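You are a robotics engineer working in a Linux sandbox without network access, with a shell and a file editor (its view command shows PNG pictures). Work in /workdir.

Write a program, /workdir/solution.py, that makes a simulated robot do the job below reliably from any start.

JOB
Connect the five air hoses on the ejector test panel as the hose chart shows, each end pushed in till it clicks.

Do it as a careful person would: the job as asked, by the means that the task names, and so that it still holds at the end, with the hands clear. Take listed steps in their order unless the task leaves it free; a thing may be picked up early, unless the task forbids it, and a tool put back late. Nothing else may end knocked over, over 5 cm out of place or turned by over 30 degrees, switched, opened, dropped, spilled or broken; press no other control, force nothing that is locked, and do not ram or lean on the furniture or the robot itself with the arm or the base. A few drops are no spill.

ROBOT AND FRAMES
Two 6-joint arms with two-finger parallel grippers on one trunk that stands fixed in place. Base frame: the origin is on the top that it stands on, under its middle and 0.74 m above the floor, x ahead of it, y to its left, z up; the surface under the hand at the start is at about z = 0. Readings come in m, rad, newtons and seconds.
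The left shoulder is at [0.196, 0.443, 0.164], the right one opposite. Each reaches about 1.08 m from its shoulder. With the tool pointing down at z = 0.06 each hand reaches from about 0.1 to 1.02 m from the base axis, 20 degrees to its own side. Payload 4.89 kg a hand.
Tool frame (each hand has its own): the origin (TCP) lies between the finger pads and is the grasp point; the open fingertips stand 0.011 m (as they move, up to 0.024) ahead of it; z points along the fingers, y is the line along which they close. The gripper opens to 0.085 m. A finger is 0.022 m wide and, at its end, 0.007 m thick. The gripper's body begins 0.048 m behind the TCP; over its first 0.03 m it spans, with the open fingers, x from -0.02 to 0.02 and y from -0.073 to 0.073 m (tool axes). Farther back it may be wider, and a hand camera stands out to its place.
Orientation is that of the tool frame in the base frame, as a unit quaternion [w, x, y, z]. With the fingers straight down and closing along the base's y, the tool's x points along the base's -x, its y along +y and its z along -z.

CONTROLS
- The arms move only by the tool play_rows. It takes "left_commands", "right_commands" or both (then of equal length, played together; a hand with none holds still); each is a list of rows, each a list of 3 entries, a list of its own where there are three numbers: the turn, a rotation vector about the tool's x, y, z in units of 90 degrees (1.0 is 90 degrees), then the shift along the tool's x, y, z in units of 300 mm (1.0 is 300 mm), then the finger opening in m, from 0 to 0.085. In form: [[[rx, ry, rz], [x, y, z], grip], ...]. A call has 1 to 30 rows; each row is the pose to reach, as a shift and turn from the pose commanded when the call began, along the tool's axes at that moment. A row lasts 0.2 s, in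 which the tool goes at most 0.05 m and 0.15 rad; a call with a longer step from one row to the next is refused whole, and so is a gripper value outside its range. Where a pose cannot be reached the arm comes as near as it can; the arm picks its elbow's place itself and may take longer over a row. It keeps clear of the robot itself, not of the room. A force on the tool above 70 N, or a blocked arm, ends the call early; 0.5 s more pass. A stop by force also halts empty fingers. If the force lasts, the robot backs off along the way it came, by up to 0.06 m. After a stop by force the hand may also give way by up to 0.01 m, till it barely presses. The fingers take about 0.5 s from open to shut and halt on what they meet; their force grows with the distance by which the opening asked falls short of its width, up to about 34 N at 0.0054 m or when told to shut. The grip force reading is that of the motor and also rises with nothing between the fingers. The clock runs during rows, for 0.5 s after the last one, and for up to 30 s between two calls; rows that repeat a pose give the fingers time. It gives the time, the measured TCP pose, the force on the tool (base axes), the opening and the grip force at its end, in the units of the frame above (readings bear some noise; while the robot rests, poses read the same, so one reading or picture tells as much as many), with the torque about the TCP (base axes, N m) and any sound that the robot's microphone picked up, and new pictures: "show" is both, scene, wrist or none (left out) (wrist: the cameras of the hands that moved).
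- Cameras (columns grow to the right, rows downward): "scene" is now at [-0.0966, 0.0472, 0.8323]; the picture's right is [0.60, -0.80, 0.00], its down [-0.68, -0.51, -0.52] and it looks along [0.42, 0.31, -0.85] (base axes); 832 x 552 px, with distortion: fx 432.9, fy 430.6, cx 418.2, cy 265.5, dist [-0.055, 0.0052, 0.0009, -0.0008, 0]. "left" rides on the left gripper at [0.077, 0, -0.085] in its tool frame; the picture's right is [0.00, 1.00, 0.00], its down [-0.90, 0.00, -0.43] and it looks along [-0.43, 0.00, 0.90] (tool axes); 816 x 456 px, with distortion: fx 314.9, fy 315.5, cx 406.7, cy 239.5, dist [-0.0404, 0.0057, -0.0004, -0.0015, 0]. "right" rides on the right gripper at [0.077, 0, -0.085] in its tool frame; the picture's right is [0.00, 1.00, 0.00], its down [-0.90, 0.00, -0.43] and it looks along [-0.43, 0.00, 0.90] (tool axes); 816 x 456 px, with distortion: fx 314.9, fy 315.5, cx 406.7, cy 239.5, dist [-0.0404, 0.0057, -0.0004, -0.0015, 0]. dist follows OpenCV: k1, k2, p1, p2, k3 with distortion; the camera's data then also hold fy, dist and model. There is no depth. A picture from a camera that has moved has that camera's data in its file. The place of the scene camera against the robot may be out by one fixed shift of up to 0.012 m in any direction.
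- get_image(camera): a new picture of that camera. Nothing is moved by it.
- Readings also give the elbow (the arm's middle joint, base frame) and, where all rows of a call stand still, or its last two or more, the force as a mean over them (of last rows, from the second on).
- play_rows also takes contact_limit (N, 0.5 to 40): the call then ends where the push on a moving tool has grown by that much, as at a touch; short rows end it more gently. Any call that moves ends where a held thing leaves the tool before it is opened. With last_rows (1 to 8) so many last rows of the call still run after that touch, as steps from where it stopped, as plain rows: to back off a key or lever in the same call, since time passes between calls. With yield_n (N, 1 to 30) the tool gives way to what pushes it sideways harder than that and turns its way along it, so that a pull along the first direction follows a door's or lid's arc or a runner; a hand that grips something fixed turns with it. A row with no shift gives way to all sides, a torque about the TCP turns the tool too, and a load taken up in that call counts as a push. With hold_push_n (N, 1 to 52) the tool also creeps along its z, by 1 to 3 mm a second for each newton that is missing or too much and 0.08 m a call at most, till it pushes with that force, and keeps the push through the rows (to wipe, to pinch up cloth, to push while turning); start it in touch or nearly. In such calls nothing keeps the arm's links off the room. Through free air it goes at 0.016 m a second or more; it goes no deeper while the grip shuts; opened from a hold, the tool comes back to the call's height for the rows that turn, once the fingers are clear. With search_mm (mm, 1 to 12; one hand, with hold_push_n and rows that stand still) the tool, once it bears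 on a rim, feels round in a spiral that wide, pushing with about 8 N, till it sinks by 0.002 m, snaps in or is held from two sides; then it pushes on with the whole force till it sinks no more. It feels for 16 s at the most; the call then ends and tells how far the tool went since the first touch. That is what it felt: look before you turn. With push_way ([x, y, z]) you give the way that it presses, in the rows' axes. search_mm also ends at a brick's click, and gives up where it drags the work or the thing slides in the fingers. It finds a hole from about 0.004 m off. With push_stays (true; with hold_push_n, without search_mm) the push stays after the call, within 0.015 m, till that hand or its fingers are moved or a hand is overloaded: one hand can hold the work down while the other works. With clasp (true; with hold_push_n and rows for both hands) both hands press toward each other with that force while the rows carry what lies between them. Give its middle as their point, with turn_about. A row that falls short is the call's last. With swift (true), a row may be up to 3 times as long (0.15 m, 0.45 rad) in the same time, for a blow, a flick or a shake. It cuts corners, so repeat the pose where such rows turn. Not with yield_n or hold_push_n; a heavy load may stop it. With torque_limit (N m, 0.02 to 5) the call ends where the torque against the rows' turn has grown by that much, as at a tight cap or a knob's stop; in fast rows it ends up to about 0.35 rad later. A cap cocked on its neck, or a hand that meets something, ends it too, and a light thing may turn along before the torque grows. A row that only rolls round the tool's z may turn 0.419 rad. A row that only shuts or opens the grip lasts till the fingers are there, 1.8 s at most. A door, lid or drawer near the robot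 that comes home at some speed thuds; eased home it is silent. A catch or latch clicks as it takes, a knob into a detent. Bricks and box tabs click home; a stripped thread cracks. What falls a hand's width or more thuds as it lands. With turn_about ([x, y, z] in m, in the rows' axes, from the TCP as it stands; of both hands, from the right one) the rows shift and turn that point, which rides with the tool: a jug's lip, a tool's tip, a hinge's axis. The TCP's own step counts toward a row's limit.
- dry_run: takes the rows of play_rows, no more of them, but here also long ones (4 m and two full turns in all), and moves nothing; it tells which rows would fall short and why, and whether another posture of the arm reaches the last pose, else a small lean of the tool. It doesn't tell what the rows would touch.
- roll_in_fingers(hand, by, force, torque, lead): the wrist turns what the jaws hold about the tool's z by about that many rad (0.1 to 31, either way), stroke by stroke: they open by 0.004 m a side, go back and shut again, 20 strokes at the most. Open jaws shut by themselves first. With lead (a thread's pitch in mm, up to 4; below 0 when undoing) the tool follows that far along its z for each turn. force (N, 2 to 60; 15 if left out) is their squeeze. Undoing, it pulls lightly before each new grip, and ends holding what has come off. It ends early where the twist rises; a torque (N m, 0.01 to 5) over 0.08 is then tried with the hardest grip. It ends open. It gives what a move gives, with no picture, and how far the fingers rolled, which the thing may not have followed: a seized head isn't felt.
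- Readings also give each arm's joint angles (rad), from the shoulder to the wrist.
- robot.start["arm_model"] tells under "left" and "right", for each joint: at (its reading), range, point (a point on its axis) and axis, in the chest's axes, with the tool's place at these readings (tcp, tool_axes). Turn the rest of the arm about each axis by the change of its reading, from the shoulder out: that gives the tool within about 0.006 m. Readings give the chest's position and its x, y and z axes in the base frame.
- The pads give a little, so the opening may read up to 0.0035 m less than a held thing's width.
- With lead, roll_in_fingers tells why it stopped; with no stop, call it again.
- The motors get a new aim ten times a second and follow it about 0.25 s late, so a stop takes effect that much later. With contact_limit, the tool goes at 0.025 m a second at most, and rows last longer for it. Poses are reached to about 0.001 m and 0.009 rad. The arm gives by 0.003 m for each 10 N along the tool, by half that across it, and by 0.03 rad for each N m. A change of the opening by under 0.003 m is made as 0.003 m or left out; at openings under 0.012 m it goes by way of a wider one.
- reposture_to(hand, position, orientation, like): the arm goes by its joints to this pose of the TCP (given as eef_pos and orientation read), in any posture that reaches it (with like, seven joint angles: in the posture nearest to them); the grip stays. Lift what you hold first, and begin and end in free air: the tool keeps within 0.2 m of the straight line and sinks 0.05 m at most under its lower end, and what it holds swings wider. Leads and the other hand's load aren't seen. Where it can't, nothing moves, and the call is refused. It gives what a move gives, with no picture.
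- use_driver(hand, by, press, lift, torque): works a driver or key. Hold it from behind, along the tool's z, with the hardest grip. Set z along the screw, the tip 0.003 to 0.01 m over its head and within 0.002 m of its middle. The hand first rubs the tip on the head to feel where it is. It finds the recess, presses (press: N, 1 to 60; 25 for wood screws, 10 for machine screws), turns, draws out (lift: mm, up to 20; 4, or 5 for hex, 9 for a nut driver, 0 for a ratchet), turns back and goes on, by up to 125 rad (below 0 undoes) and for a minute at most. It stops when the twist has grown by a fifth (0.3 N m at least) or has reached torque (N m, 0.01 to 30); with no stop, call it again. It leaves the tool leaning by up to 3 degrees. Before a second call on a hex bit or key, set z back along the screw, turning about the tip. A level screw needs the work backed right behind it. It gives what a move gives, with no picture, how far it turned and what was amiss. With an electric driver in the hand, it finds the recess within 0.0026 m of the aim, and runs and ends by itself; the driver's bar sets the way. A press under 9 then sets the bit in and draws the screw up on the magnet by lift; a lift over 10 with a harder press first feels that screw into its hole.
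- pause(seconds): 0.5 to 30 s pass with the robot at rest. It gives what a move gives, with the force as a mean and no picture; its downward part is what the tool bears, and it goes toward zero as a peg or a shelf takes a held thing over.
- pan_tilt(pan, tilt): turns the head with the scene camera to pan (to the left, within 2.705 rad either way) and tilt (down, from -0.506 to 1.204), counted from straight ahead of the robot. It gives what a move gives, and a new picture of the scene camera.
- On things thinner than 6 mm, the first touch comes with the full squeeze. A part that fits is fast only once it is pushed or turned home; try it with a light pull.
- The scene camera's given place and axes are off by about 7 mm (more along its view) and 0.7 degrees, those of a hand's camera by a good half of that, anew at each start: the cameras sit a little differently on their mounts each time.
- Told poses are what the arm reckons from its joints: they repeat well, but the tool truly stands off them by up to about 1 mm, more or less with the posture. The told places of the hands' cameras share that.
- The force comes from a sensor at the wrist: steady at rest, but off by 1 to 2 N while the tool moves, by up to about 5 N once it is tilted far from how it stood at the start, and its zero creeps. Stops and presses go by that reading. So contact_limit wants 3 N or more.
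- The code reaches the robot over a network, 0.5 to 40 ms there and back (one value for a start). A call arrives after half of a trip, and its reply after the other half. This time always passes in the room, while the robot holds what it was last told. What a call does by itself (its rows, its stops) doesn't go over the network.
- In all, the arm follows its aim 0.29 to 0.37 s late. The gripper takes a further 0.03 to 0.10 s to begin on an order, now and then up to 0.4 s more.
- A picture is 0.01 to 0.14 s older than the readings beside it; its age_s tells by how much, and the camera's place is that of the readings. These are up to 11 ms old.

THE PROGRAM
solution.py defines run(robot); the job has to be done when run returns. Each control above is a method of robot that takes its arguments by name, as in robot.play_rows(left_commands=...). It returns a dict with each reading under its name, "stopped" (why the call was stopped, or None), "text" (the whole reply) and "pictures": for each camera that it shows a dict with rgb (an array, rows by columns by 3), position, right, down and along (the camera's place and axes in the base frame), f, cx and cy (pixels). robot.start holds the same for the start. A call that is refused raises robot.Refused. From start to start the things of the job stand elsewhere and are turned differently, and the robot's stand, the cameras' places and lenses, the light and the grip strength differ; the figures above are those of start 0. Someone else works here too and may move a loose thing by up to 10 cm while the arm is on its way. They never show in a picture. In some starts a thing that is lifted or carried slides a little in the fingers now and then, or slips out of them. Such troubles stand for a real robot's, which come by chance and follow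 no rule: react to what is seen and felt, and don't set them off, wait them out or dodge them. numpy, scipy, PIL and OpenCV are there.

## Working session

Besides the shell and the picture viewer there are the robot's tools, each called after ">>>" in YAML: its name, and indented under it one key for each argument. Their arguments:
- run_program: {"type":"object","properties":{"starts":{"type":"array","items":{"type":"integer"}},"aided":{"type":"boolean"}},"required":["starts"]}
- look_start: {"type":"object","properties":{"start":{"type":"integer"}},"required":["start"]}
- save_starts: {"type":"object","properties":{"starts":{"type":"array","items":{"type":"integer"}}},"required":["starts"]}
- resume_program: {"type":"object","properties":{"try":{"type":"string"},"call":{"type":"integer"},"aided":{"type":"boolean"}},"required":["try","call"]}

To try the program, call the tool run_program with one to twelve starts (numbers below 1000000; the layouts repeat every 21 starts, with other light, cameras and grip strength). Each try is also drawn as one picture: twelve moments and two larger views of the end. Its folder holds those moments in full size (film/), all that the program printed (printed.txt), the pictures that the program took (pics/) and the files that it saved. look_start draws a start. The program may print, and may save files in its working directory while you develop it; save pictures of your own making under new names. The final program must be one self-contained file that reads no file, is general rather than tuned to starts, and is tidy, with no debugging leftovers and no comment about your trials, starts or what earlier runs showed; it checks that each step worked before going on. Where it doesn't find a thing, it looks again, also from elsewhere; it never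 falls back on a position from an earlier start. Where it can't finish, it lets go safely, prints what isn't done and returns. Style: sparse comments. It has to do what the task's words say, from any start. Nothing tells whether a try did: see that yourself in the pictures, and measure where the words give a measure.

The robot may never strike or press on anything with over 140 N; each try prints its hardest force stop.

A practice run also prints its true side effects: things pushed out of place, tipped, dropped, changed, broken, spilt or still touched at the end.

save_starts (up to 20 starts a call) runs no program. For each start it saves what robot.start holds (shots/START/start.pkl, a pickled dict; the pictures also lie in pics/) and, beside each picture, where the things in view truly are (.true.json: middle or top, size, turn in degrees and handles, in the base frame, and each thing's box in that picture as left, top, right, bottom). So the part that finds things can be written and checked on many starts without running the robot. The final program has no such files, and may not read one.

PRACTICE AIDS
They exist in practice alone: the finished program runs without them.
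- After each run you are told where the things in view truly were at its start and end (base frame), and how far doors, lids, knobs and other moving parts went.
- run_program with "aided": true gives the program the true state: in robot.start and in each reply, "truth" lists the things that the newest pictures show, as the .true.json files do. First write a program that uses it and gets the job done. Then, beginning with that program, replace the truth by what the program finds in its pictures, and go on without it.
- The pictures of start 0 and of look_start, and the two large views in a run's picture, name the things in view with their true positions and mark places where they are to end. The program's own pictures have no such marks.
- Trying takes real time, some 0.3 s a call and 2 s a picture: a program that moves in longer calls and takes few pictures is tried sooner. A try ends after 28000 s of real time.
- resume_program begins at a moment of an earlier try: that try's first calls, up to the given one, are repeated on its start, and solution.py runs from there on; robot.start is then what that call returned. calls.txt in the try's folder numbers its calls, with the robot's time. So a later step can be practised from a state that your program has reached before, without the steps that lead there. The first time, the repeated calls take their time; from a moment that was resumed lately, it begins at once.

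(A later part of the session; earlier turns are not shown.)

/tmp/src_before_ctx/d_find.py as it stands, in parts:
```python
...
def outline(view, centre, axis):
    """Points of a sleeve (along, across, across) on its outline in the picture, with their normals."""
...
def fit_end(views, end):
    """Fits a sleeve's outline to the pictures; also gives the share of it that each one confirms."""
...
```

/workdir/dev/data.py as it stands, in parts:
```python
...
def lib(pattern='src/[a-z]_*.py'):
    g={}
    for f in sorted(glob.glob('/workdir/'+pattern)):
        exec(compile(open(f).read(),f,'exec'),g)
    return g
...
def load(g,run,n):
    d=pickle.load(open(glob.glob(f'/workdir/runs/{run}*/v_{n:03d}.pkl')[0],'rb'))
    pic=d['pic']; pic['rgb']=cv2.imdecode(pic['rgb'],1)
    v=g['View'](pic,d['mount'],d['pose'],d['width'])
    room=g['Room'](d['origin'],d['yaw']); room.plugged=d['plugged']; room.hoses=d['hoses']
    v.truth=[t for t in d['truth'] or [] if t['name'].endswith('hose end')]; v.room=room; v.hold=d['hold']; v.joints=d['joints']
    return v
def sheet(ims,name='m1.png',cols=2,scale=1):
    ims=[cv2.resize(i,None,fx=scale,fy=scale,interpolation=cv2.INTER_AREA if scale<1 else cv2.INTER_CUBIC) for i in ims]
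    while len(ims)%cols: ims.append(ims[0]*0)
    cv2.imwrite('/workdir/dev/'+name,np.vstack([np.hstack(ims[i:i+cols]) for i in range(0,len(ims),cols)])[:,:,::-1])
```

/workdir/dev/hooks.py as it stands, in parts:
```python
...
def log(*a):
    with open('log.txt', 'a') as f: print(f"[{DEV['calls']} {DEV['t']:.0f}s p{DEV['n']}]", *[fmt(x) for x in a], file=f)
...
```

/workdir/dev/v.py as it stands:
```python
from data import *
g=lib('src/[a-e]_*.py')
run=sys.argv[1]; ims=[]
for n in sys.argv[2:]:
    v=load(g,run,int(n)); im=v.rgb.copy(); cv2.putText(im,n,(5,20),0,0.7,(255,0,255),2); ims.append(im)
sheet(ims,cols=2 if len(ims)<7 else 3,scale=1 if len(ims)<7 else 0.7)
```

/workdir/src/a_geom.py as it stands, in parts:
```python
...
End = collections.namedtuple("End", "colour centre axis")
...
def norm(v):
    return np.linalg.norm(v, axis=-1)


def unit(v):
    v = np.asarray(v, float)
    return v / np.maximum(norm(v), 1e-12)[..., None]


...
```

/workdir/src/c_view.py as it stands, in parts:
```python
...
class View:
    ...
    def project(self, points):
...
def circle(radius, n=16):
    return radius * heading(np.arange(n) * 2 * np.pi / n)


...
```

```bash
cd /workdir; for r in runs/026*; do awk '/carry/{buf=buf "\n" $0; if($NF>3.3) hot=1} /seat/{if(hot) print FILENAME buf "\n" $0; buf=""; hot=0} /peck 0.0000 0.0000/{}' $r/log.txt | cut -c1-130; done
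```

```text
runs/026_start15/log.txt
[87 170s p26]       carry [0.352  0.6401 0.0727] [-0.47  0.25 -0.09] 0.5399
[88 174s p26]       carry [0.3147 0.6084 0.1209] [-1.07  0.95  0.11] 1.4351
[89 178s p26]       carry [0.3394 0.5486 0.1209] [-0.77  0.85  0.01] 1.1470
[90 181s p26]       carry [0.3033 0.4964 0.1212] [ 0.43  0.25 -1.19] 1.2898
[91 184s p26]       carry [0.2467 0.4691 0.122 ] [ 1.93 -1.25 -2.29] 3.2452
[92 186s p26]       carry [0.2251 0.4668 0.1216] [ 2.03 -1.45 -2.49] 3.5247
[96 189s p28]   seat 1B way -60.0000 mouth-port [-0.1386  0.157   0.3286]
runs/026_start15/log.txt
[387 705s p91]       carry [0.3635 0.3373 0.0781] [ 3.04 -0.5  -7.38] 7.9972
[411 746s p98]       carry [0.3853 0.3352 0.0811] [ 0.45 -0.31 -0.78] 0.9524
[412 749s p98]       carry [0.3831 0.3788 0.1217] [ 0.85 -1.11 -0.48] 1.4782
[413 753s p98]       carry [0.42   0.4458 0.1213] [ 0.35 -0.01 -0.28] 0.4483
[414 756s p98]       carry [0.4037 0.5086 0.1224] [-0.15  0.49  0.62] 0.8044
[415 760s p98]       carry [0.3533 0.5451 0.1228] [-0.15  0.39  0.42] 0.5925
[419 763s p100]   seat AIR way 30.0000 mouth-port [ 0.0583 -1.0706  0.3445]
runs/026_start20/log.txt
[147 330s p37]       carry [0.1584 0.6174 0.0744] [-1.77  0.15 -3.89] 4.2764
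[148 332s p37]       carry [0.1484 0.5971 0.1184] [-1.67  0.55 -3.99] 4.3602
[149 337s p37]       carry [0.2373 0.5978 0.1173] [-2.27 -0.05 -3.19] 3.9155
[153 340s p39]   seat LEFT BACK way 40.0000 mouth-port [-0.0931 -0.293  -0.414 ]
runs/026_start20/log.txt
[246 509s p61]       carry [0.3999 0.4068 0.0755] [ 0.48 -0.27 -0.83] 0.9961
[247 512s p61]       carry [0.3831 0.439  0.1212] [ 0.18 -0.17 -1.83] 1.8467
[248 515s p61]       carry [0.3869 0.5004 0.121 ] [-0.02  0.53 -1.63] 1.7141
[249 518s p61]       carry [0.3726 0.5409 0.1213] [-0.02  1.13 -2.53] 2.7710
[250 520s p61]       carry [0.36   0.5623 0.1217] [-0.22  2.33 -2.93] 3.7500
[251 524s p61]       carry [0.305  0.5966 0.1215] [-0.52  3.53 -2.13] 4.1555
[255 527s p63]   seat LEFT OUT way 40.0000 mouth-port [ 0.1607 -0.1588 -0.4804]
```

>>> run_program:
  starts: [13,14,16,17,18,19]
  aided: true

```text
start 13: the program ran to its end; ended at 1219 s after 643 calls; force stops 0; side effects: none; picture: runs/029_start13/film.png
truly, at the start (base frame, m): black hose middle [0.282, 0.698, 0.004]; black hose end middle [0.147, 0.696, 0.007], turned -88.0 degrees; black hose end middle [0.416, 0.705, 0.007], turned -88.0 degrees; blue hose middle [0.364, 0.61, 0.004]; blue hose end middle [0.232, 0.637, 0.006], turned -100.0 degrees; blue hose end middle [0.496, 0.59, 0.006], turned -100.0 degrees; yellow hose middle [0.425, 0.686, 0.004]; yellow hose end middle [0.298, 0.643, 0.007], turned -70.0 degrees; yellow hose end middle [0.551, 0.734, 0.007], turned -70.0 degrees; blue hose middle [0.444, 0.139, 0.004]; blue hose end middle [0.31, 0.13, 0.007], turned -87.0 degrees; blue hose end middle [0.576, 0.164, 0.007], turned -78.0 degrees; yellow hose middle [0.386, 0.142, 0.007]; yellow hose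 end middle [0.253, 0.158, 0.006], turned -94.0 degrees; yellow hose end middle [0.519, 0.125, 0.007], turned -100.0 degrees; yellow cloth middle [0.344, -0.187, 0.021], its own corners [[0.382, -0.146, 0.055], [0.292, -0.112, 0.03], [0.294, -0.246, 0.005], [0.382, -0.28, 0.014]], 29% lying open
truly, at the end (base frame, m): black hose middle [0.384, 0.442, 0.144]; black hose end middle [0.37, 0.402, 0.069], turned 42.0 degrees; black hose end middle [0.393, 0.488, 0.074], turned -14.0 degrees; blue hose middle [0.331, 0.322, 0.137]; blue hose end middle [0.32, 0.379, 0.07], turned 167.0 degrees; blue hose end middle [0.345, 0.268, 0.063], turned -164.0 degrees; yellow hose middle [0.275, 0.322, 0.136]; yellow hose end middle [0.275, 0.267, 0.063], turned 9.0 degrees; yellow hose end middle [0.27, 0.379, 0.069], turned -14.0 degrees; blue hose middle [0.331, 0.483, 0.137]; blue hose end middle [0.32, 0.426, 0.07], turned 67.0 degrees; blue hose end middle [0.345, 0.537, 0.064], turned -62.0 degrees; yellow hose middle [0.269, 0.482, 0.138]; yellow hose end middle [0.275, 0.537, 0.063], turned 166.0 degrees; yellow hose end middle [0.271, 0.427, 0.07], turned -99.0 degrees; yellow cloth middle [0.344, -0.187, 0.021], its own corners [[0.382, -0.146, 0.055], [0.292, -0.112, 0.03], [0.294, -0.246, 0.005], [0.382, -0.28, 0.014]], 29% lying open
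the yellow end clicked in 2B
the yellow end clicked in RIGHT BACK
the yellow end clicked in 1B
the yellow end clicked in LEFT BACK
the blue end clicked in 2A
the blue end clicked in RIGHT OUT
the blue end clicked in 1A
the blue end clicked in LEFT OUT
the black end clicked in P
the fingers met something on their way to the black end
the black end is not where it was seen
the black end clicked in AIR
the black end clicked in P
all five hoses are connected

start 14: the program ran to its end; ended at 1056 s after 567 calls; force stops 0; side effects: none; picture: runs/029_start14/film.png
truly, at the start (base frame, m): black hose middle [0.378, 0.789, 0.004]; black hose end middle [0.247, 0.815, 0.007], turned -100.0 degrees; black hose end middle [0.511, 0.768, 0.007], turned -100.0 degrees; blue hose middle [0.293, 0.678, 0.004]; blue hose end middle [0.159, 0.67, 0.006], turned -85.0 degrees; blue hose end middle [0.427, 0.693, 0.006], turned -85.0 degrees; yellow hose middle [0.291, 0.744, 0.004]; yellow hose end middle [0.157, 0.745, 0.007], turned -89.0 degrees; yellow hose end middle [0.425, 0.748, 0.007], turned -89.0 degrees; blue hose middle [0.298, 0.136, 0.004]; blue hose end middle [0.164, 0.144, 0.006], turned -92.0 degrees; blue hose end middle [0.432, 0.134, 0.006], turned -92.0 degrees; yellow hose middle [0.359, 0.227, 0.004]; yellow hose end middle [0.226, 0.207, 0.007], turned -80.0 degrees; yellow hose end middle [0.49, 0.253, 0.007], turned -80.0 degrees; yellow cloth middle [0.344, -0.137, 0.021], its own corners [[0.382, -0.096, 0.055], [0.292, -0.062, 0.03], [0.294, -0.196, 0.005], [0.382, -0.23, 0.014]], 29% lying open
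truly, at the end (base frame, m): black hose middle [0.387, 0.493, 0.144]; black hose end middle [0.37, 0.452, 0.069], turned 42.0 degrees; black hose end middle [0.392, 0.538, 0.074], turned 30.0 degrees; blue hose middle [0.329, 0.371, 0.136]; blue hose end middle [0.32, 0.429, 0.069], turned 161.0 degrees; blue hose end middle [0.345, 0.318, 0.063], turned -164.0 degrees; yellow hose middle [0.268, 0.535, 0.136]; yellow hose end middle [0.275, 0.588, 0.063], turned -114.0 degrees; yellow hose end middle [0.27, 0.476, 0.069], turned -170.0 degrees; blue hose middle [0.316, 0.529, 0.133]; blue hose end middle [0.343, 0.588, 0.064], turned -12.0 degrees; blue hose end middle [0.32, 0.476, 0.07], turned -148.0 degrees; yellow hose middle [0.276, 0.373, 0.137]; yellow hose end middle [0.275, 0.317, 0.063], turned -30.0 degrees; yellow hose end middle [0.271, 0.429, 0.07], turned -131.0 degrees; yellow cloth middle [0.344, -0.137, 0.021], its own corners [[0.382, -0.096, 0.055], [0.292, -0.062, 0.03], [0.294, -0.196, 0.005], [0.382, -0.23, 0.014]], 29% lying open
the yellow end clicked in 1B
the yellow end clicked in LEFT BACK
the yellow end clicked in RIGHT BACK
the yellow end clicked in 2B
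the blue end clicked in 2A
the blue end clicked in RIGHT OUT
the blue end clicked in LEFT OUT
the blue end clicked in 1A
the black end clicked in AIR
the black end clicked in P
all five hoses are connected

start 16: the program ran to its end; ended at 1030 s after 561 calls; force stops 0; side effects: none; picture: runs/029_start16/film.png
truly, at the start (base frame, m): black hose middle [0.468, 0.693, 0.004]; black hose end middle [0.334, 0.688, 0.007], turned -88.0 degrees; black hose end middle [0.601, 0.712, 0.007], turned -81.0 degrees; blue hose middle [0.27, 0.645, 0.004]; blue hose end middle [0.142, 0.684, 0.007], turned -104.0 degrees; blue hose end middle [0.4, 0.609, 0.007], turned -109.0 degrees; yellow hose middle [0.398, 0.707, 0.004]; yellow hose end middle [0.265, 0.691, 0.006], turned -84.0 degrees; yellow hose end middle [0.529, 0.736, 0.006], turned -77.0 degrees; blue hose middle [0.325, 0.101, 0.004]; blue hose end middle [0.196, 0.065, 0.006], turned -73.0 degrees; blue hose end middle [0.453, 0.144, 0.006], turned -73.0 degrees; yellow hose middle [0.378, 0.187, 0.004]; yellow hose end middle [0.248, 0.155, 0.007], turned -75.0 degrees; yellow hose end middle [0.507, 0.225, 0.007], turned -75.0 degrees; yellow cloth middle [0.344, -0.187, 0.021], its own corners [[0.382, -0.146, 0.055], [0.292, -0.112, 0.03], [0.294, -0.246, 0.005], [0.382, -0.28, 0.014]], 29% lying open
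truly, at the end (base frame, m): black hose middle [0.385, 0.444, 0.143]; black hose end middle [0.393, 0.488, 0.073], turned -147.0 degrees; black hose end middle [0.369, 0.403, 0.069], turned -40.0 degrees; blue hose middle [0.337, 0.323, 0.136]; blue hose end middle [0.345, 0.268, 0.063], turned -73.0 degrees; blue hose end middle [0.32, 0.379, 0.069], turned 30.0 degrees; yellow hose middle [0.27, 0.321, 0.137]; yellow hose end middle [0.27, 0.379, 0.07], turned 151.0 degrees; yellow hose end middle [0.275, 0.268, 0.063], turned -143.0 degrees; blue hose middle [0.329, 0.485, 0.137]; blue hose end middle [0.345, 0.537, 0.064], turned 82.0 degrees; blue hose end middle [0.32, 0.427, 0.069], turned -88.0 degrees; yellow hose middle [0.274, 0.482, 0.137]; yellow hose end middle [0.27, 0.426, 0.07], turned 67.0 degrees; yellow hose end middle [0.275, 0.538, 0.063], turned -11.0 degrees; yellow cloth middle [0.344, -0.187, 0.021], its own corners [[0.382, -0.146, 0.055], [0.292, -0.112, 0.03], [0.294, -0.246, 0.005], [0.382, -0.28, 0.014]], 29% lying open
the yellow end clicked in 2B
the yellow end clicked in RIGHT BACK
the yellow end clicked in 1B
the yellow end clicked in LEFT BACK
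the blue end clicked in RIGHT OUT
the blue end clicked in 2A
the blue end clicked in 1A
the blue end clicked in LEFT OUT
the black end clicked in P
the black end clicked in AIR
all five hoses are connected

start 17: the program ran to its end; ended at 1037 s after 574 calls; force stops 0; side effects: none; picture: runs/029_start17/film.png
truly, at the start (base frame, m): black hose middle [0.384, 0.683, 0.004]; black hose end middle [0.25, 0.697, 0.007], turned -95.0 degrees; black hose end middle [0.518, 0.676, 0.007], turned -94.0 degrees; blue hose middle [0.318, 0.552, 0.004]; blue hose end middle [0.184, 0.56, 0.006], turned -92.0 degrees; blue hose end middle [0.453, 0.55, 0.006], turned -92.0 degrees; yellow hose middle [0.32, 0.657, 0.004]; yellow hose end middle [0.189, 0.683, 0.007], turned -100.0 degrees; yellow hose end middle [0.453, 0.637, 0.007], turned -100.0 degrees; blue hose middle [0.355, 0.039, 0.004]; blue hose end middle [0.222, 0.02, 0.006], turned -81.0 degrees; blue hose end middle [0.487, 0.064, 0.006], turned -81.0 degrees; yellow hose middle [0.351, 0.146, 0.004]; yellow hose end middle [0.219, 0.12, 0.007], turned -78.0 degrees; yellow hose end middle [0.482, 0.176, 0.007], turned -78.0 degrees; yellow cloth middle [0.344, -0.237, 0.021], its own corners [[0.382, -0.196, 0.055], [0.292, -0.162, 0.03], [0.294, -0.296, 0.005], [0.382, -0.33, 0.014]], 29% lying open
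truly, at the end (base frame, m): black hose middle [0.386, 0.395, 0.143]; black hose end middle [0.394, 0.437, 0.073], turned -168.0 degrees; black hose end middle [0.369, 0.353, 0.069], turned -28.0 degrees; blue hose middle [0.328, 0.273, 0.137]; blue hose end middle [0.344, 0.218, 0.064], turned 153.0 degrees; blue hose end middle [0.32, 0.328, 0.069], turned -28.0 degrees; yellow hose middle [0.269, 0.434, 0.137]; yellow hose end middle [0.275, 0.488, 0.063], turned -161.0 degrees; yellow hose end middle [0.27, 0.376, 0.069], turned 174.0 degrees; blue hose middle [0.332, 0.433, 0.137]; blue hose end middle [0.32, 0.376, 0.07], turned 59.0 degrees; blue hose end middle [0.345, 0.487, 0.063], turned -49.0 degrees; yellow hose middle [0.278, 0.275, 0.137]; yellow hose end middle [0.275, 0.218, 0.063], turned -71.0 degrees; yellow hose end middle [0.27, 0.329, 0.069], turned 152.0 degrees; yellow cloth middle [0.344, -0.237, 0.021], its own corners [[0.382, -0.196, 0.055], [0.292, -0.162, 0.03], [0.294, -0.296, 0.005], [0.382, -0.33, 0.014]], 29% lying open
the yellow end clicked in 1B
the yellow end clicked in LEFT BACK
the yellow end clicked in 2B
the yellow end clicked in RIGHT BACK
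the blue end clicked in RIGHT OUT
the blue end clicked in 2A
the blue end clicked in 1A
the blue end clicked in LEFT OUT
the black end clicked in P
the black end clicked in AIR
all five hoses are connected

start 18: the program ran to its end; ended at 1047 s after 553 calls; force stops 0; side effects: none; picture: runs/029_start18/film.png
truly, at the start (base frame, m): black hose middle [0.453, 0.71, 0.004]; black hose end middle [0.319, 0.721, 0.007], turned -93.0 degrees; black hose end middle [0.587, 0.705, 0.007], turned -93.0 degrees; blue hose middle [0.292, 0.641, 0.008]; blue hose end middle [0.163, 0.681, 0.006], turned -105.0 degrees; blue hose end middle [0.422, 0.607, 0.006], turned -106.0 degrees; yellow hose middle [0.301, 0.621, 0.004]; yellow hose end middle [0.175, 0.574, 0.007], turned -71.0 degrees; yellow hose end middle [0.42, 0.682, 0.007], turned -62.0 degrees; blue hose middle [0.29, 0.169, 0.004]; blue hose end middle [0.158, 0.143, 0.006], turned -79.0 degrees; blue hose end middle [0.42, 0.203, 0.006], turned -77.0 degrees; yellow hose middle [0.391, 0.151, 0.006]; yellow hose end middle [0.26, 0.184, 0.007], turned -103.0 degrees; yellow hose end middle [0.522, 0.124, 0.006], turned -102.0 degrees; yellow cloth middle [0.344, -0.187, 0.021], its own corners [[0.382, -0.146, 0.055], [0.292, -0.112, 0.03], [0.294, -0.246, 0.005], [0.382, -0.28, 0.014]], 29% lying open
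truly, at the end (base frame, m): black hose middle [0.385, 0.444, 0.143]; black hose end middle [0.393, 0.488, 0.073], turned -143.0 degrees; black hose end middle [0.369, 0.403, 0.069], turned -35.0 degrees; blue hose middle [0.327, 0.329, 0.134]; blue hose end middle [0.32, 0.38, 0.069], turned 171.0 degrees; blue hose end middle [0.345, 0.268, 0.063], turned -174.0 degrees; yellow hose middle [0.269, 0.321, 0.136]; yellow hose end middle [0.275, 0.268, 0.064], turned 63.0 degrees; yellow hose end middle [0.27, 0.379, 0.07], turned -99.0 degrees; blue hose middle [0.329, 0.48, 0.136]; blue hose end middle [0.344, 0.537, 0.063], turned -6.0 degrees; blue hose end middle [0.321, 0.426, 0.069], turned -119.0 degrees; yellow hose middle [0.271, 0.482, 0.137]; yellow hose end middle [0.275, 0.537, 0.063], turned -140.0 degrees; yellow hose end middle [0.271, 0.426, 0.07], turned -125.0 degrees; yellow cloth middle [0.344, -0.187, 0.021], its own corners [[0.382, -0.146, 0.055], [0.292, -0.112, 0.03], [0.294, -0.246, 0.005], [0.382, -0.28, 0.014]], 29% lying open
the yellow end clicked in 2B
the yellow end clicked in RIGHT BACK
the yellow end clicked in 1B
the yellow end clicked in LEFT BACK
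the blue end clicked in 2A
the blue end clicked in RIGHT OUT
the blue end clicked in LEFT OUT
the blue end clicked in 1A
the black end clicked in P
the black end clicked in AIR
all five hoses are connected

start 19: the program ran to its end; ended at 1159 s after 651 calls; force stops 0; side effects: none; picture: runs/029_start19/film.png
truly, at the start (base frame, m): black hose middle [0.312, 0.604, 0.007]; black hose end middle [0.188, 0.553, 0.007], turned 109.0 degrees; black hose end middle [0.438, 0.65, 0.006], turned 112.0 degrees; blue hose middle [0.301, 0.569, 0.004]; blue hose end middle [0.174, 0.612, 0.006], turned -107.0 degrees; blue hose end middle [0.431, 0.534, 0.006], turned -106.0 degrees; yellow hose middle [0.355, 0.66, 0.004]; yellow hose end middle [0.22, 0.663, 0.006], turned -90.0 degrees; yellow hose end middle [0.489, 0.661, 0.006], turned -92.0 degrees; blue hose middle [0.303, 0.103, 0.007]; blue hose end middle [0.197, 0.184, 0.006], turned -128.0 degrees; blue hose end middle [0.421, 0.039, 0.006], turned -118.0 degrees; yellow hose middle [0.281, 0.1, 0.004]; yellow hose end middle [0.152, 0.062, 0.007], turned -73.0 degrees; yellow hose end middle [0.407, 0.145, 0.007], turned -71.0 degrees; yellow cloth middle [0.344, -0.237, 0.021], its own corners [[0.382, -0.196, 0.055], [0.292, -0.162, 0.03], [0.294, -0.296, 0.005], [0.382, -0.33, 0.014]], 29% lying open
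truly, at the end (base frame, m): black hose middle [0.381, 0.401, 0.143]; black hose end middle [0.393, 0.437, 0.073], turned 143.0 degrees; black hose end middle [0.369, 0.353, 0.069], turned -19.0 degrees; blue hose middle [0.338, 0.273, 0.136]; blue hose end middle [0.345, 0.217, 0.063], turned -48.0 degrees; blue hose end middle [0.32, 0.328, 0.069], turned -5.0 degrees; yellow hose middle [0.267, 0.274, 0.137]; yellow hose end middle [0.274, 0.218, 0.064], turned 49.0 degrees; yellow hose end middle [0.27, 0.329, 0.069], turned -88.0 degrees; blue hose middle [0.33, 0.436, 0.137]; blue hose end middle [0.345, 0.488, 0.064], turned -163.0 degrees; blue hose end middle [0.32, 0.377, 0.07], turned 169.0 degrees; yellow hose middle [0.267, 0.425, 0.133]; yellow hose end middle [0.274, 0.487, 0.063], turned 3.0 degrees; yellow hose end middle [0.271, 0.377, 0.07], turned -93.0 degrees; yellow cloth middle [0.344, -0.237, 0.021], its own corners [[0.382, -0.196, 0.055], [0.292, -0.162, 0.03], [0.294, -0.296, 0.005], [0.382, -0.33, 0.014]], 29% lying open
the yellow end clicked in 2B
the yellow end clicked in RIGHT BACK
the yellow end clicked in LEFT BACK
the yellow end clicked in 1B
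the blue end clicked in RIGHT OUT
the blue end clicked in 2A
the blue end clicked in 1A
the blue end clicked in LEFT OUT
no black hose was found within reach
the black end is out of reach
the black end is out of reach
the black end clicked in P
the black end clicked in AIR
all five hoses are connected
```

```bash
cd /workdir; n=$(grep -n "STEP (black" runs/029_start13/log.txt | head -1 | cut -d: -f1); tail -n +$n runs/029_start13/log.txt | grep -vE "push|sight|carry|inspect" | cut -c1-200 | head -60; echo; n=$(grep -n "STEP (black" runs/029_start19/log.txt | head -1 | cut -d: -f1); tail -n +$n runs/029_start19/log.txt | grep -vE "push|sight|carry|inspect" | cut -c1-200 | head -40
```

```text
[445 840s p113] STEP (black, (P, AIR)) None 0
[453 865s p116]   found [0.4178 0.7047 0.0058] [ 0.9993  0.038  -0.    ] err [ 1.8 -0.3 -1.2] yaw 2/-88.0 tilt 90.0/90
[457 871s p118]   refine [0.4178 0.7052 0.0046] [ 0.9995  0.0324 -0.0062] (0.8519, 1.0000) err [ 1.8  0.2 -2.4] yaw 2/-88.0 tilt 89.6/90
[457 871s p118]   grip 1.5778 [0.4025 0.7047 0.026 ] lean 0.9600 depth 0.0057 skew 0.0000 roll [ 0. -0.  1.] back [ 0. -0.  1.]
[459 874s p119]   standoff [0.4182 0.7051 0.0048] [ 0.999   0.0424 -0.0171] (1.0000, 0.9630, 0.9444) err [ 2.2  0.1 -2.2] yaw 2/-88.0 tilt 89.0/90
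[464 882s p119]   closed 0.0127 39.2000 [ 1.56 -0.21  0.83] [0. 0. 0.]
[464 882s p119]   hold ([-0.      0.      0.0249], 0.9595)
[465 882s p120]    held err [ 2.2  0.3 -1.2] yaw 2/-88.0 tilt 90.0/90
[466 883s p120]    rise 1 25 0.0011
[473 914s p122]    held err [ 0.7  0.  -1.8] yaw 54/84.0 tilt 0.3/0 (true flop 96 reach 0.179 dz -0.020) belief 2.2967
[473 914s p122]   flop 100.0000 now None None best (P, 24) 6.4925
[479 929s p124]    held err [ 0.9 -0.5 -1.7] yaw 11/-26.0 tilt 0.2/1 (true flop 56 reach 0.174 dz -0.044) belief 2.2995
[479 929s p124]   flop 56.0000 now (P, 24) 2.0590 best (P, 25) 1.7715
[481 932s p125]    held err [-0.1 -0.3 -1.8] yaw 11/-26.0 tilt 0.2/1 (true flop 54 reach 0.177 dz -0.039)
[483 935s p126]    held err [ 0.5 -0.4 -2.5] yaw 11/-26.0 tilt 0.2/1 (true flop 55 reach 0.179 dz -0.037)
[483 935s p126]   seat P way 60.0000 mouth-port [ 0.4849 -0.2168 -0.0837]
[483 935s p126]     peck 0.0000 0.0000
[498 955s p126]       !! None (heard: snap) [0.3805 0.4198 0.0819] F [-1.49  0.37 12.1 ] M [-0.13 -0.13  0.14]
[501 960s p126]    rise 0 25 0.0000
[502 961s p126] STEP (black, (P, AIR)) P 0
[508 968s p129]   traced 1.0000 [0.427  0.2371 0.0132] [ 0.2029 -0.4717 -0.8581] err [ 2.  -1.9 -2.8] yaw -67/59.0 tilt 30.9/30
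[508 968s p129]   fitted (0.9000, 0.7143, 0.8462) err [ 0.5 -1.4 -1.6] yaw -71/59.0 tilt 30.6/30
[508 968s p129]   plan second 2.6928 out -71.5572 0.1730
[513 982s p131]   refine [0.425  0.238  0.0123] [ 0.1493 -0.5177 -0.8424] (0.8302, 0.7547) err [ 0.  -1.  -3.7] yaw -74/59.0 tilt 32.6/30
[513 982s p131]   plan second 2.8218 out -71.6691 0.1724
[513 982s p131]   grip 0.4477 [0.4254 0.2369 0.035 ] lean 0.6100 depth 0.0095 skew 0.0000 roll [ 0.2351 -0.809   0.5388] back [ 0.2351 -0.809   0.5388]
[515 984s p132]   standoff [0.425  0.2389 0.0127] [ 0.1551 -0.4919 -0.8567] (0.8333, 0.6346, 0.7455) err [-0.  -0.1 -3.3] yaw -73/59.0 tilt 31.0/30
[517 988s p132]       !! stopped in row 8 (left hand): the force on th () [0.4261 0.2342 0.0376] F [-0.02 -1.63  3.16] M [-0.04 -0.03 -0.01]
[517 988s p132] SETBACK the fingers met something on their way to the black end
[518 990s p132]    rise 0 25 0.0000
[520 993s p132] STEP (black, (P, AIR)) P 1
[526 1008s p135]   traced 1.0000 [0.4221 0.2376 0.0152] [ 0.2378 -0.5562 -0.7963] err [-2.9 -1.4 -0.8] yaw -67/59.0 tilt 37.2/30
[526 1008s p135]   fitted (0.8409, 0.9000, 0.2750) err [-0.1 -1.3 -2.9] yaw -71/59.0 tilt 29.7/30
[526 1008s p135]   plan second 2.9869 out -71.7249 0.1727
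[530 1017s p137]   refine [0.4252 0.2377 0.0141] [ 0.1608 -0.4724 -0.8666] (0.8333, 0.6981) err [ 0.2 -1.3 -1.9] yaw -71/59.0 tilt 29.9/30
[530 1017s p137]   refine [0.4252 0.2377 0.0141] [ 0.1608 -0.4724 -0.8666] (0.8333, 0.6981) err [ 0.2 -1.3 -1.9] yaw -71/59.0 tilt 29.9/30
[532 1022s p138]   refine [0.4246 0.2378 0.0132] [ 0.1525 -0.4745 -0.867 ] (0.4630, 0.6981, 0.8333) err [-0.4 -1.2 -2.8] yaw -72/59.0 tilt 29.9/30
[534 1027s p139]   refine [0.4247 0.2368 0.0137] [ 0.1328 -0.5181 -0.8449] (0.3333, 0.4528, 0.5000, 0.9231) err [-0.3 -2.2 -2.3] yaw -76/59.0 tilt 32.3/30
[534 1027s p139] SETBACK the black end is not where it was seen
[534 1027s p139]    rise 0 25 0.0000
[536 1031s p139] STEP (black, (P, AIR)) P 2
[536 1031s p139]   replug out -66.9467 way 60.0000 outlook 0.9286
[541 1047s p141]   refine [0.3717 0.401  0.0681] [-0.0156  0.0161 -0.9997] (0.9231, 0.9811) err [ 1.7 -1.  -1.9] yaw 134/-25.0 tilt 1.3/2
[541 1047s p141]   grip 0.1916 [0.3774 0.4132 0.0867] lean 0.6100 depth 0.0095 skew 0.0000 roll [0.5   0.866 0.   ] back [0.5   0.866 0.   ]
[543 1051s p142]   standoff [0.3717 0.4015 0.0685] [-0.016   0.0104 -0.9998] (0.5192, 0.9057, 0.9818) err [ 1.7 -0.5 -1.5] yaw 147/-25.0 tilt 1.1/2
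[546 1056s p142]   closed 0.0127 38.3000 [-3.87  1.48  0.87] [-0.0005  0.0003  0.0002]
[546 1056s p142]   hold ([-0.0004  0.      0.0228], 0.6068)
[547 1056s p143]    held err [ 1.1 -0.2 -1.3] yaw 149/-24.0 tilt 1.3/3
[548 1058s p143]       !! None (heard: pop) [0.379  0.4128 0.107 ] F [-2.2  0.4 -1. ] M [-0.06 -0.25  0.11]
[548 1058s p143]    rise 0 25 0.0001
[554 1079s p145]    held err [ 0.1  0.2 -1.2] yaw 113/-4.0 tilt 0.2/2 (true flop 43 reach 0.163 dz -0.068) belief 2.4107
[554 1079s p145]   flop 46.0000 now None None best (AIR, 25) 0.9580
[560 1089s p147]    held err [ 0.3 -0.4 -1.1] yaw 128/-14.0 tilt 0.4/2 (true flop 44 reach 0.162 dz -0.069) belief 2.4342
[560 1089s p147]   flop 46.0000 now (AIR, 25) 0.9580 best (AIR, 25) 0.9580
[562 1093s p148]    held err [ 0.3  0.5 -1.8] yaw 128/-14.0 tilt 0.4/2 (true flop 44 reach 0.163 dz -0.068)
[564 1096s p149]    held err [ 0.4 -0.4 -1.3] yaw 128/-14.0 tilt 0.4/2 (true flop 44 reach 0.164 dz -0.067)
[564 1096s p149]   seat AIR way 70.0000 mouth-port [ 0.6892  0.0653 -0.2433]
[564 1096s p149]     peck 0.0000 0.0000
[577 1113s p149]       !! None (heard: snap) [0.3981 0.4996 0.0909] F [-1.9   0.5  10.31] M [-0.05 -0.07  0.03]
[580 1118s p149]    rise 0 25 0.0000

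[453 795s p112] STEP (black, (P, AIR)) None 0
[472 841s p121]   found [0.4386 0.578  0.0042] [ 0.9322  0.3426 -0.1168] err [-0.4  1.  -2.8] yaw 20/-74.0 tilt 83.3/87
[472 841s p121] SETBACK no black hose was found within reach
[473 842s p121] STEP (black, (P, AIR)) None 1
[480 862s p124]   found [0.4398 0.5758 0.0066] [ 0.9486  0.3117 -0.0542] err [ 0.8 -1.2 -0.4] yaw 18/-74.0 tilt 86.9/87
[484 868s p126]   refine [0.4396 0.5756 0.0055] [ 0.9488  0.31   -0.0611] (0.8519, 0.9815) err [ 0.6 -1.4 -1.5] yaw 18/-74.0 tilt 86.5/87
[484 868s p126] SETBACK the black end is out of reach
[484 868s p126]    rise 0 25 0.0000
[486 871s p126] STEP (black, (P, AIR)) None 2
[493 888s p129]   found [0.4388 0.5753 0.0075] [ 0.9488  0.316  -0.    ] err [-0.2 -1.7  0.5] yaw 18/-74.0 tilt 90.0/87
[497 895s p131]   refine [0.4393 0.5754 0.0056] [ 0.9495  0.3092 -0.0538] (1.0000, 0.8519) err [ 0.3 -1.6 -1.4] yaw 18/-74.0 tilt 86.9/87
[497 895s p131] SETBACK the black end is out of reach
[497 895s p131]    rise 8 25 0.0004
[507 911s p135] STEP (black, (P, AIR)) None 3
[514 929s p138]   found [0.4389 0.5756 0.0057] [ 0.9476  0.3192 -0.016 ] err [-0.1 -1.4 -1.3] yaw 19/-74.0 tilt 89.1/87
[518 936s p140]   refine [0.4393 0.5753 0.0061] [ 0.9481  0.3105 -0.068 ] (0.9815, 0.9091) err [ 0.3 -1.7 -0.9] yaw 18/-74.0 tilt 86.1/87
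[518 936s p140]   grip 5.2972 [0.4261 0.5768 0.0273] lean 0.9600 depth 0.0057 skew -0.6000 roll [0.0647 0.0209 0.9977] back [0.0647 0.0209 0.9977]
[520 939s p141]   standoff [0.4393 0.5753 0.006 ] [ 0.9477  0.311  -0.0713] (0.9815, 0.9091, 0.9259) err [ 0.3 -1.7 -1. ] yaw 18/-74.0 tilt 85.9/87
[525 946s p141]   closed 0.0130 42.4000 [-0.63 -0.62 -0.36] [ 0.      0.0001 -0.0001]
[525 946s p141]   hold ([0.0017 0.     0.0253], 0.9575)
[526 946s p142]    held err [-5.7 -0.1 -2. ] yaw -17/-104.0 tilt 86.4/93
[527 947s p142]    rise 8 25 0.0012
[534 976s p144]    held err [ 0.8 -0.1  4.6] yaw -89/56.0 tilt 0.2/7 (true flop 30 reach 0.171 dz -0.068) belief 2.1676
[534 976s p144]   flop 30.0000 now None None best (P, 26) 3.2391
[540 990s p146]    held err [-0.5 -2.2  4.9] yaw -171/-23.0 tilt 0.4/7 (true flop 30 reach 0.168 dz -0.073) belief 1.6447
[540 990s p146]   flop 30.0000 now (P, 26) 3.2391 best (P, 26) 3.2391
[542 993s p147]    held err [-0.6 -2.   5.2] yaw 102/-23.0 tilt 0.1/7 (true flop 29 reach 0.171 dz -0.070)
[544 995s p148]    held err [-1.  -2.2  0.2] yaw 153/-23.0 tilt 0.1/7 (true flop 29 reach 0.170 dz -0.066)
[544 995s p148]   seat P way 80.0000 mouth-port [-0.8087  0.5111 -0.4469]
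[544 995s p148]     peck 0.0000 0.0000
[552 1005s p148]     peck -0.0022 0.0000
[575 1033s p148]       !! None (heard: snap) [0.3721 0.3697 0.0817] F [-2.31 -1.74 13.69] M [ 0.   -0.16  0.31]
[575 1033s p148]      rock -0.0800 [-2.31 -1.74 13.69] {'snap'}
[578 1037s p148]    rise 9 25 0.0027
[579 1039s p148] STEP (black, (P, AIR)) P 0
[585 1049s p151]   traced 1.0000 [0.4258 0.1851 0.0166] [ 0.179  -0.4868 -0.855 ] err [-1.2  1.1  0.6] yaw -70/60.0 tilt 31.2/31
[585 1049s p151]   fitted (0.9565, 0.8039, 0.5278) err [-0.9  0.7  0.2] yaw -75/60.0 tilt 30.1/31
[585 1049s p151]   plan second 2.6559 out -71.2467 0.1763
[589 1059s p153]   refine [0.4255 0.1848 0.0127] [ 0.1436 -0.4446 -0.8842] (0.0000, 0.7885) err [-1.5  0.8 -3.3] yaw -72/60.0 tilt 27.9/31
[591 1061s p154]   refine [0.4268 0.1834 0.0152] [ 0.1737 -0.4814 -0.8591] (0.9444, 0.7778, 0.7115) err [-0.2 -0.6 -0.8] yaw -70/60.0 tilt 30.8/31
```

```bash
cd /workdir/dev; export OMP_NUM_THREADS=1; python v.py 029_start19 113 114 115 125 126 141; cat > bias.py <<'E'
import re,glob,sys,numpy as np,collections
D=collections.defaultdict(list)
for f in sum([glob.glob(f'/workdir/runs/{r}*/log.txt') for r in sys.argv[1:]],[]):
    colour=None
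    for l in open(f):
        if 'STEP' in l: colour=l.split('STEP')[1].split()[0].strip('(,')
        m=re.search(r'\] +(standoff|refine) \[([^\]]*)\] \[([^\]]*)\].*err \[([^\]]*)\]',l)
        if m:
            a=np.array(m[3].split(),float); e=np.array(m[4].split(),float)
            D[colour,m[1],'lying' if abs(a[2])<0.3 else 'steep'].append((e@a,np.linalg.norm(e-a*(e@a)),e[2]))
for k in sorted(D):
    A=np.array(D[k]); print(k,len(A),'along %.1f+-%.1f  across %.1f max %.1f  z %.1f'%(A[:,0].mean(),A[:,0].std(),A[:,1].mean(),A[:,1].max(),A[:,2].mean()))
E
python bias.py 023 026 029
```

```text
('black', 'refine', 'lying') 16 along 0.7+-0.8  across 1.4 max 2.4  z -1.0
('black', 'refine', 'steep') 21 along 1.5+-1.0  across 1.0 max 2.9  z -1.4
('black', 'standoff', 'lying') 14 along 0.9+-0.8  across 1.3 max 2.2  z -0.9
('black', 'standoff', 'steep') 16 along 1.1+-0.7  across 1.0 max 1.8  z -1.2
('blue', 'refine', 'lying') 30 along 0.8+-0.8  across 1.0 max 2.3  z -0.1
('blue', 'refine', 'steep') 53 along 0.6+-0.8  across 1.1 max 2.1  z -0.5
('blue', 'standoff', 'lying') 30 along 0.9+-0.8  across 1.0 max 2.3  z -0.2
('blue', 'standoff', 'steep') 44 along 0.9+-0.8  across 1.1 max 2.2  z -0.7
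('yellow', 'refine', 'lying') 32 along 0.7+-0.9  across 1.1 max 3.5  z -0.5
('yellow', 'refine', 'steep') 42 along 0.7+-0.8  across 2.2 max 29.7  z -0.7
('yellow', 'standoff', 'lying') 31 along 0.8+-0.8  across 1.0 max 2.1  z -0.4
('yellow', 'standoff', 'steep') 31 along 0.7+-0.7  across 0.9 max 1.9  z -0.6
```

View /workdir/dev/m1.png

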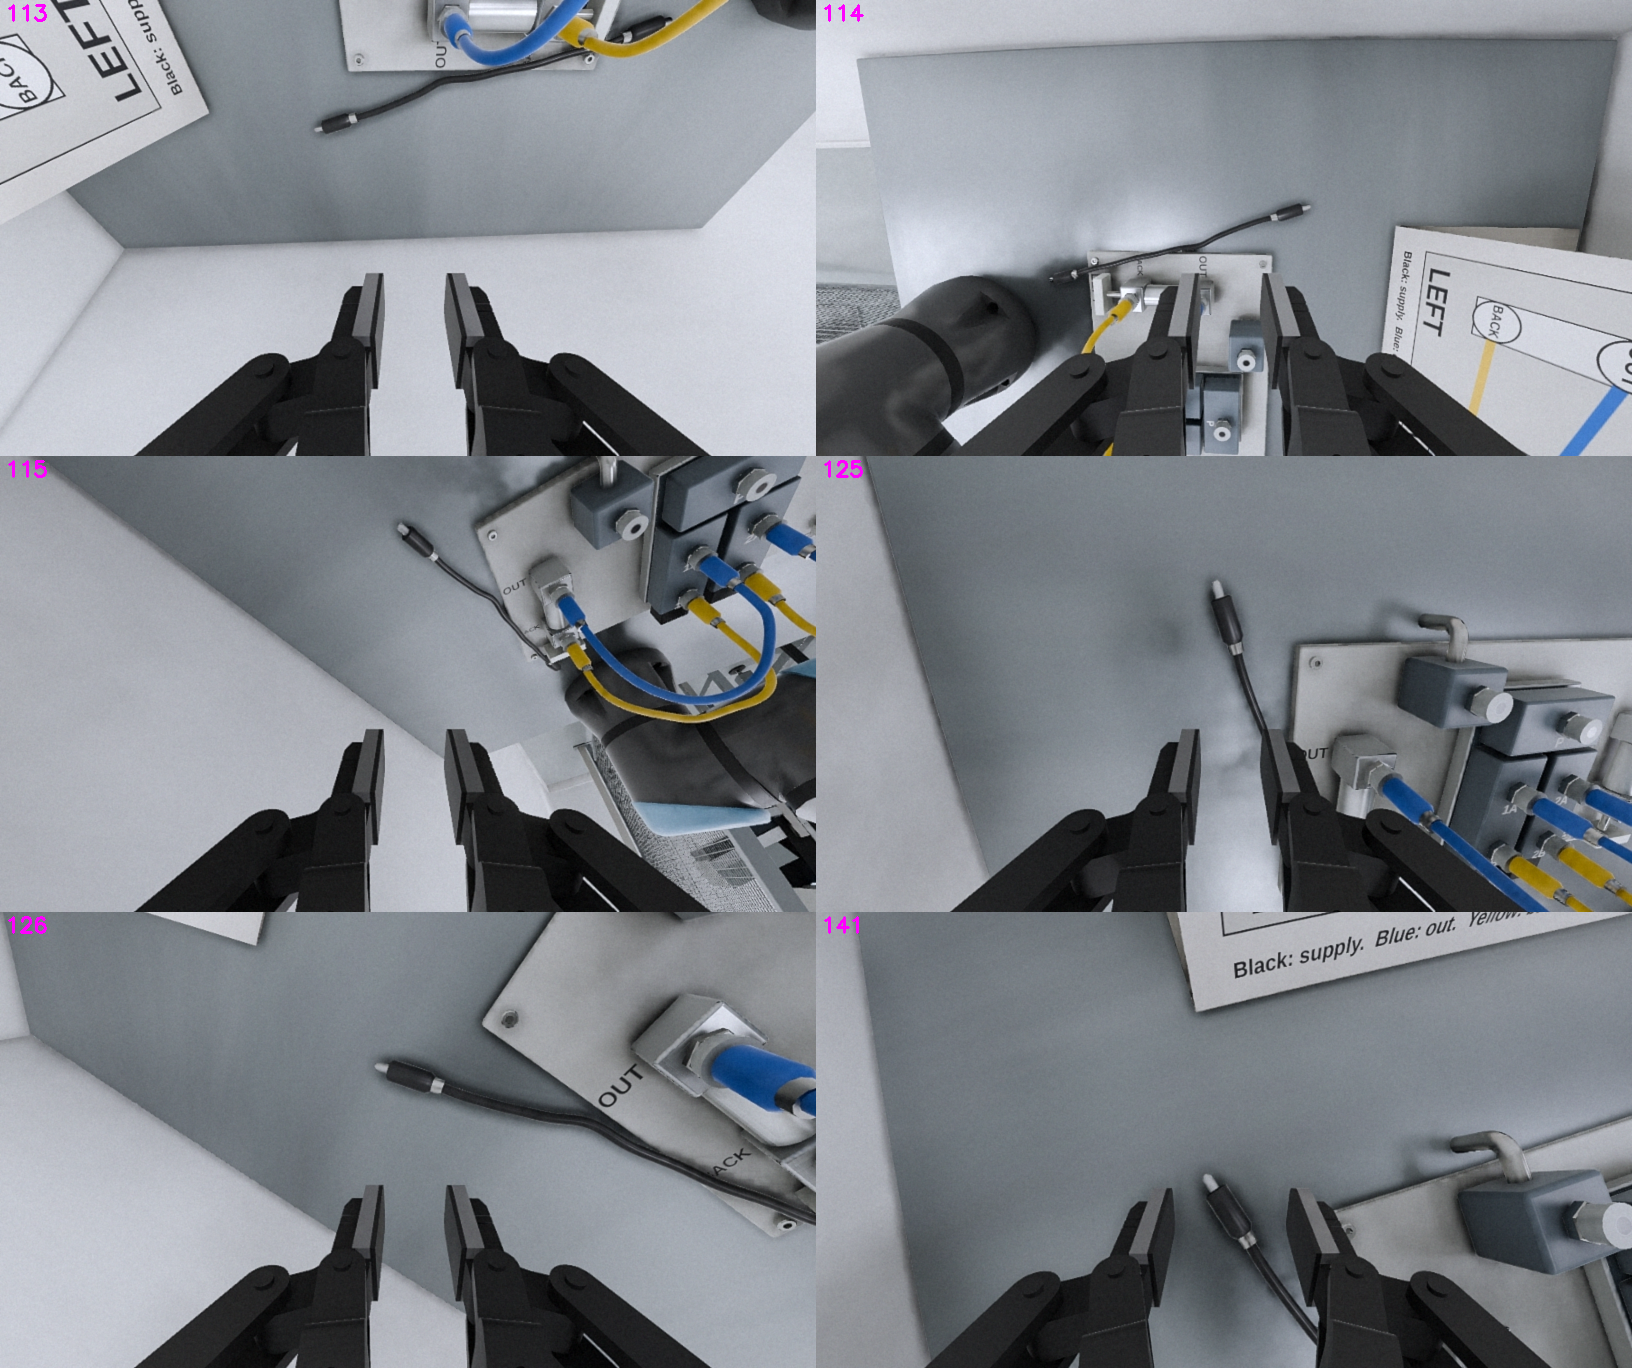

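```bash
cd /workdir/dev; cat > moved.py <<'E'
import pickle,glob,sys,re,numpy as np
for d in sorted(sum([glob.glob(f'/workdir/runs/{r}*') for r in sys.argv[1:]],[])):
    known=[]; out=[]
    steps={int(re.search(r'p(\d+)\]',l)[1]):l.split('STEP')[1].strip() for l in open(d+'/log.txt') if 'STEP' in l}
    step=''
    for f in sorted(glob.glob(d+'/v_*.pkl')):
        n=int(f[-7:-4]); step=steps.get(n-1,step)
        t=pickle.load(open(f,'rb'))['truth'] or []
        for e in t:
            if re.fullmatch(r'\w+ hose',e['name']) and e['centre'][2]<0.015:
                c=np.array(e['centre']); side=c[1]>0.38
                prev=[k for k in known if k[0]==e['name'] and (k[1][1]>0.38)==side]
                if prev and np.linalg.norm(prev[-1][1]-c)>0.015: out.append(f"   {e['name']} p{prev[-1][2]}->p{n} {prev[-1][1]} -> {c} during {step}")
                known.append((e['name'],c,n))
    if out: print(d); print('\n'.join(out[:6]))
E
python moved.py 016 017 021 023 026 029
```

```text
/workdir/runs/016_start0
   black hose p116->p117 [0.442 0.795 0.004] -> [0.439 0.779 0.004] during black P AIR False
/workdir/runs/016_start2
   black hose p38->p39 [0.304 0.687 0.006] -> [0.292 0.702 0.006] during yellow 2B RIGHT BACK False
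   black hose p110->p111 [0.292 0.702 0.006] -> [0.303 0.684 0.006] during black P AIR False
/workdir/runs/016_start3
   black hose p45->p46 [0.262 0.686 0.005] -> [0.276 0.71  0.006] during yellow 2B RIGHT BACK False
/workdir/runs/017_start20
   yellow hose p34->p35 [0.361 0.713 0.004] -> [0.352 0.695 0.004] during yellow 1B LEFT BACK False
/workdir/runs/017_start4
   blue hose p38->p39 [0.299 0.662 0.008] -> [0.306 0.703 0.004] during yellow 2B RIGHT BACK False
/workdir/runs/017_start5
   blue hose p12->p13 [0.252 0.148 0.007] -> [0.25  0.171 0.004] during yellow 2B RIGHT BACK False
   black hose p121->p122 [0.44  0.692 0.004] -> [0.438 0.675 0.004] during black P AIR False
/workdir/runs/017_start7
   blue hose p37->p40 [0.303 0.562 0.009] -> [0.292 0.551 0.004] during yellow 2B RIGHT BACK False
/workdir/runs/017_start8
   black hose p109->p110 [0.398 0.744 0.004] -> [0.401 0.728 0.004] during black P AIR False
/workdir/runs/021_start5
   blue hose p41->p42 [0.252 0.148 0.007] -> [0.252 0.172 0.004] during yellow ((1B, LEFT BACK)) ()
/workdir/runs/021_start7
   blue hose p12->p16 [0.303 0.561 0.009] -> [0.287 0.554 0.004] during yellow ((1B, LEFT BACK), (2B, RIGHT BACK)) ()
/workdir/runs/023_start10
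   black hose p59->p68 [0.502 0.662 0.007] -> [0.445 0.664 0.006] during blue ((1A, LEFT OUT), (2A, RIGHT OUT)) ()
/workdir/runs/023_start12
   blue hose p97->p106 [0.401 0.123 0.004] -> [0.379 0.06  0.01 ] during blue ((1A, LEFT OUT)) ()
   black hose p139->p140 [0.292 0.742 0.004] -> [0.285 0.724 0.004] during black ((P, AIR)) ()
   black hose p140->p149 [0.285 0.724 0.004] -> [0.281 0.706 0.008] during black ((P, AIR)) ()
/workdir/runs/023_start5
   blue hose p40->p41 [0.251 0.148 0.006] -> [0.251 0.171 0.004] during yellow ((1B, LEFT BACK)) ()
   black hose p120->p121 [0.44  0.692 0.004] -> [0.437 0.675 0.004] during black ((P, AIR)) ()
/workdir/runs/023_start7
   blue hose p12->p16 [0.303 0.561 0.009] -> [0.291 0.552 0.004] during yellow ((1B, LEFT BACK), (2B, RIGHT BACK)) ()
/workdir/runs/026_start10
   black hose p59->p68 [0.502 0.662 0.007] -> [0.449 0.658 0.006] during (blue, (1A, LEFT OUT)) None 0
   blue hose p87->p88 [0.345 0.128 0.004] -> [0.331 0.101 0.004] during (blue, (2A, RIGHT OUT)) None 0
/workdir/runs/026_start11
   black hose p128->p129 [0.285 0.745 0.004] -> [0.289 0.721 0.004] during (black, (P, AIR)) None 0
/workdir/runs/026_start15
   black hose p77->p78 [0.22  0.779 0.004] -> [0.23  0.759 0.004] during (black, (P, AIR)) None 0
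/workdir/runs/026_start20
   black hose p77->p78 [0.4   0.782 0.004] -> [0.392 0.768 0.004] during (black, (P, AIR)) None 0
/workdir/runs/029_start18
   blue hose p13->p14 [0.291 0.641 0.008] -> [0.302 0.587 0.004] during (yellow, (1B, LEFT BACK)) None 0
/workdir/runs/029_start19
   blue hose p41->p42 [0.303 0.105 0.007] -> [0.316 0.137 0.007] during (yellow, (1B, LEFT BACK)) None 0
   black hose p65->p69 [0.312 0.603 0.008] -> [0.311 0.536 0.011] during (blue, (1A, LEFT OUT)) None 0
   blue hose p93->p94 [0.316 0.137 0.007] -> [0.307 0.097 0.005] during (blue, (1A, LEFT OUT)) None 0
   black hose p141->p142 [0.311 0.536 0.011] -> [0.317 0.554 0.008] during (black, (P, AIR)) None 3
```

```bash
cd /workdir/dev; export OMP_NUM_THREADS=1; cat > zf.py <<'E'
from data import *
g=lib('src/[a-f]_*.py'); globals().update({k:v for k,v in g.items() if not k.startswith('__')})
run,colour=sys.argv[1:3]; c=np.array(eval(sys.argv[3])); a=unit(eval(sys.argv[4])); ns=[int(n) for n in sys.argv[5:]]
vs=[load(g,run,n) for n in ns]
end,sh=fit_end(vs,fit_end(vs,End(colour,c,a))[0]); print(end,sh)
ims=[]
for v in vs:
    u,w=v.project(end.centre-0.005*end.axis).round().astype(int); S=5
    im=cv2.resize(np.pad(v.rgb,((45,45),(45,45),(0,0)))[w:w+90,u:u+90],None,fx=S,fy=S,interpolation=cv2.INTER_CUBIC)
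    pts,_=outline(v,end.centre,end.axis)
    for q in v.project(end.centre+pts): cv2.circle(im,tuple(((q-[u-45,w-45]+0.5)*S-0.5).round().astype(int)),1,(255,0,0),-1)
    ims.append(im)
sheet(ims,cols=min(4,len(ims)))
E
python zf.py 029_start13 black "[0.425,0.238,0.015]" "[0.16,-0.47,-0.866]" 130 131 132 136 137 138 139 135
```

```text
End(colour='black', centre=array([0.42527729, 0.23755113, 0.01394836]), axis=array([ 0.15102941, -0.47524164, -0.86679611])) [np.float64(0.46296296296296297), np.float64(0.46153846153846156), np.float64(0.6851851851851852), np.float64(0.7777777777777778), np.float64(0.6792452830188679), np.float64(0.48148148148148145), np.float64(0.5576923076923077), np.float64(0.3783783783783784)]
```

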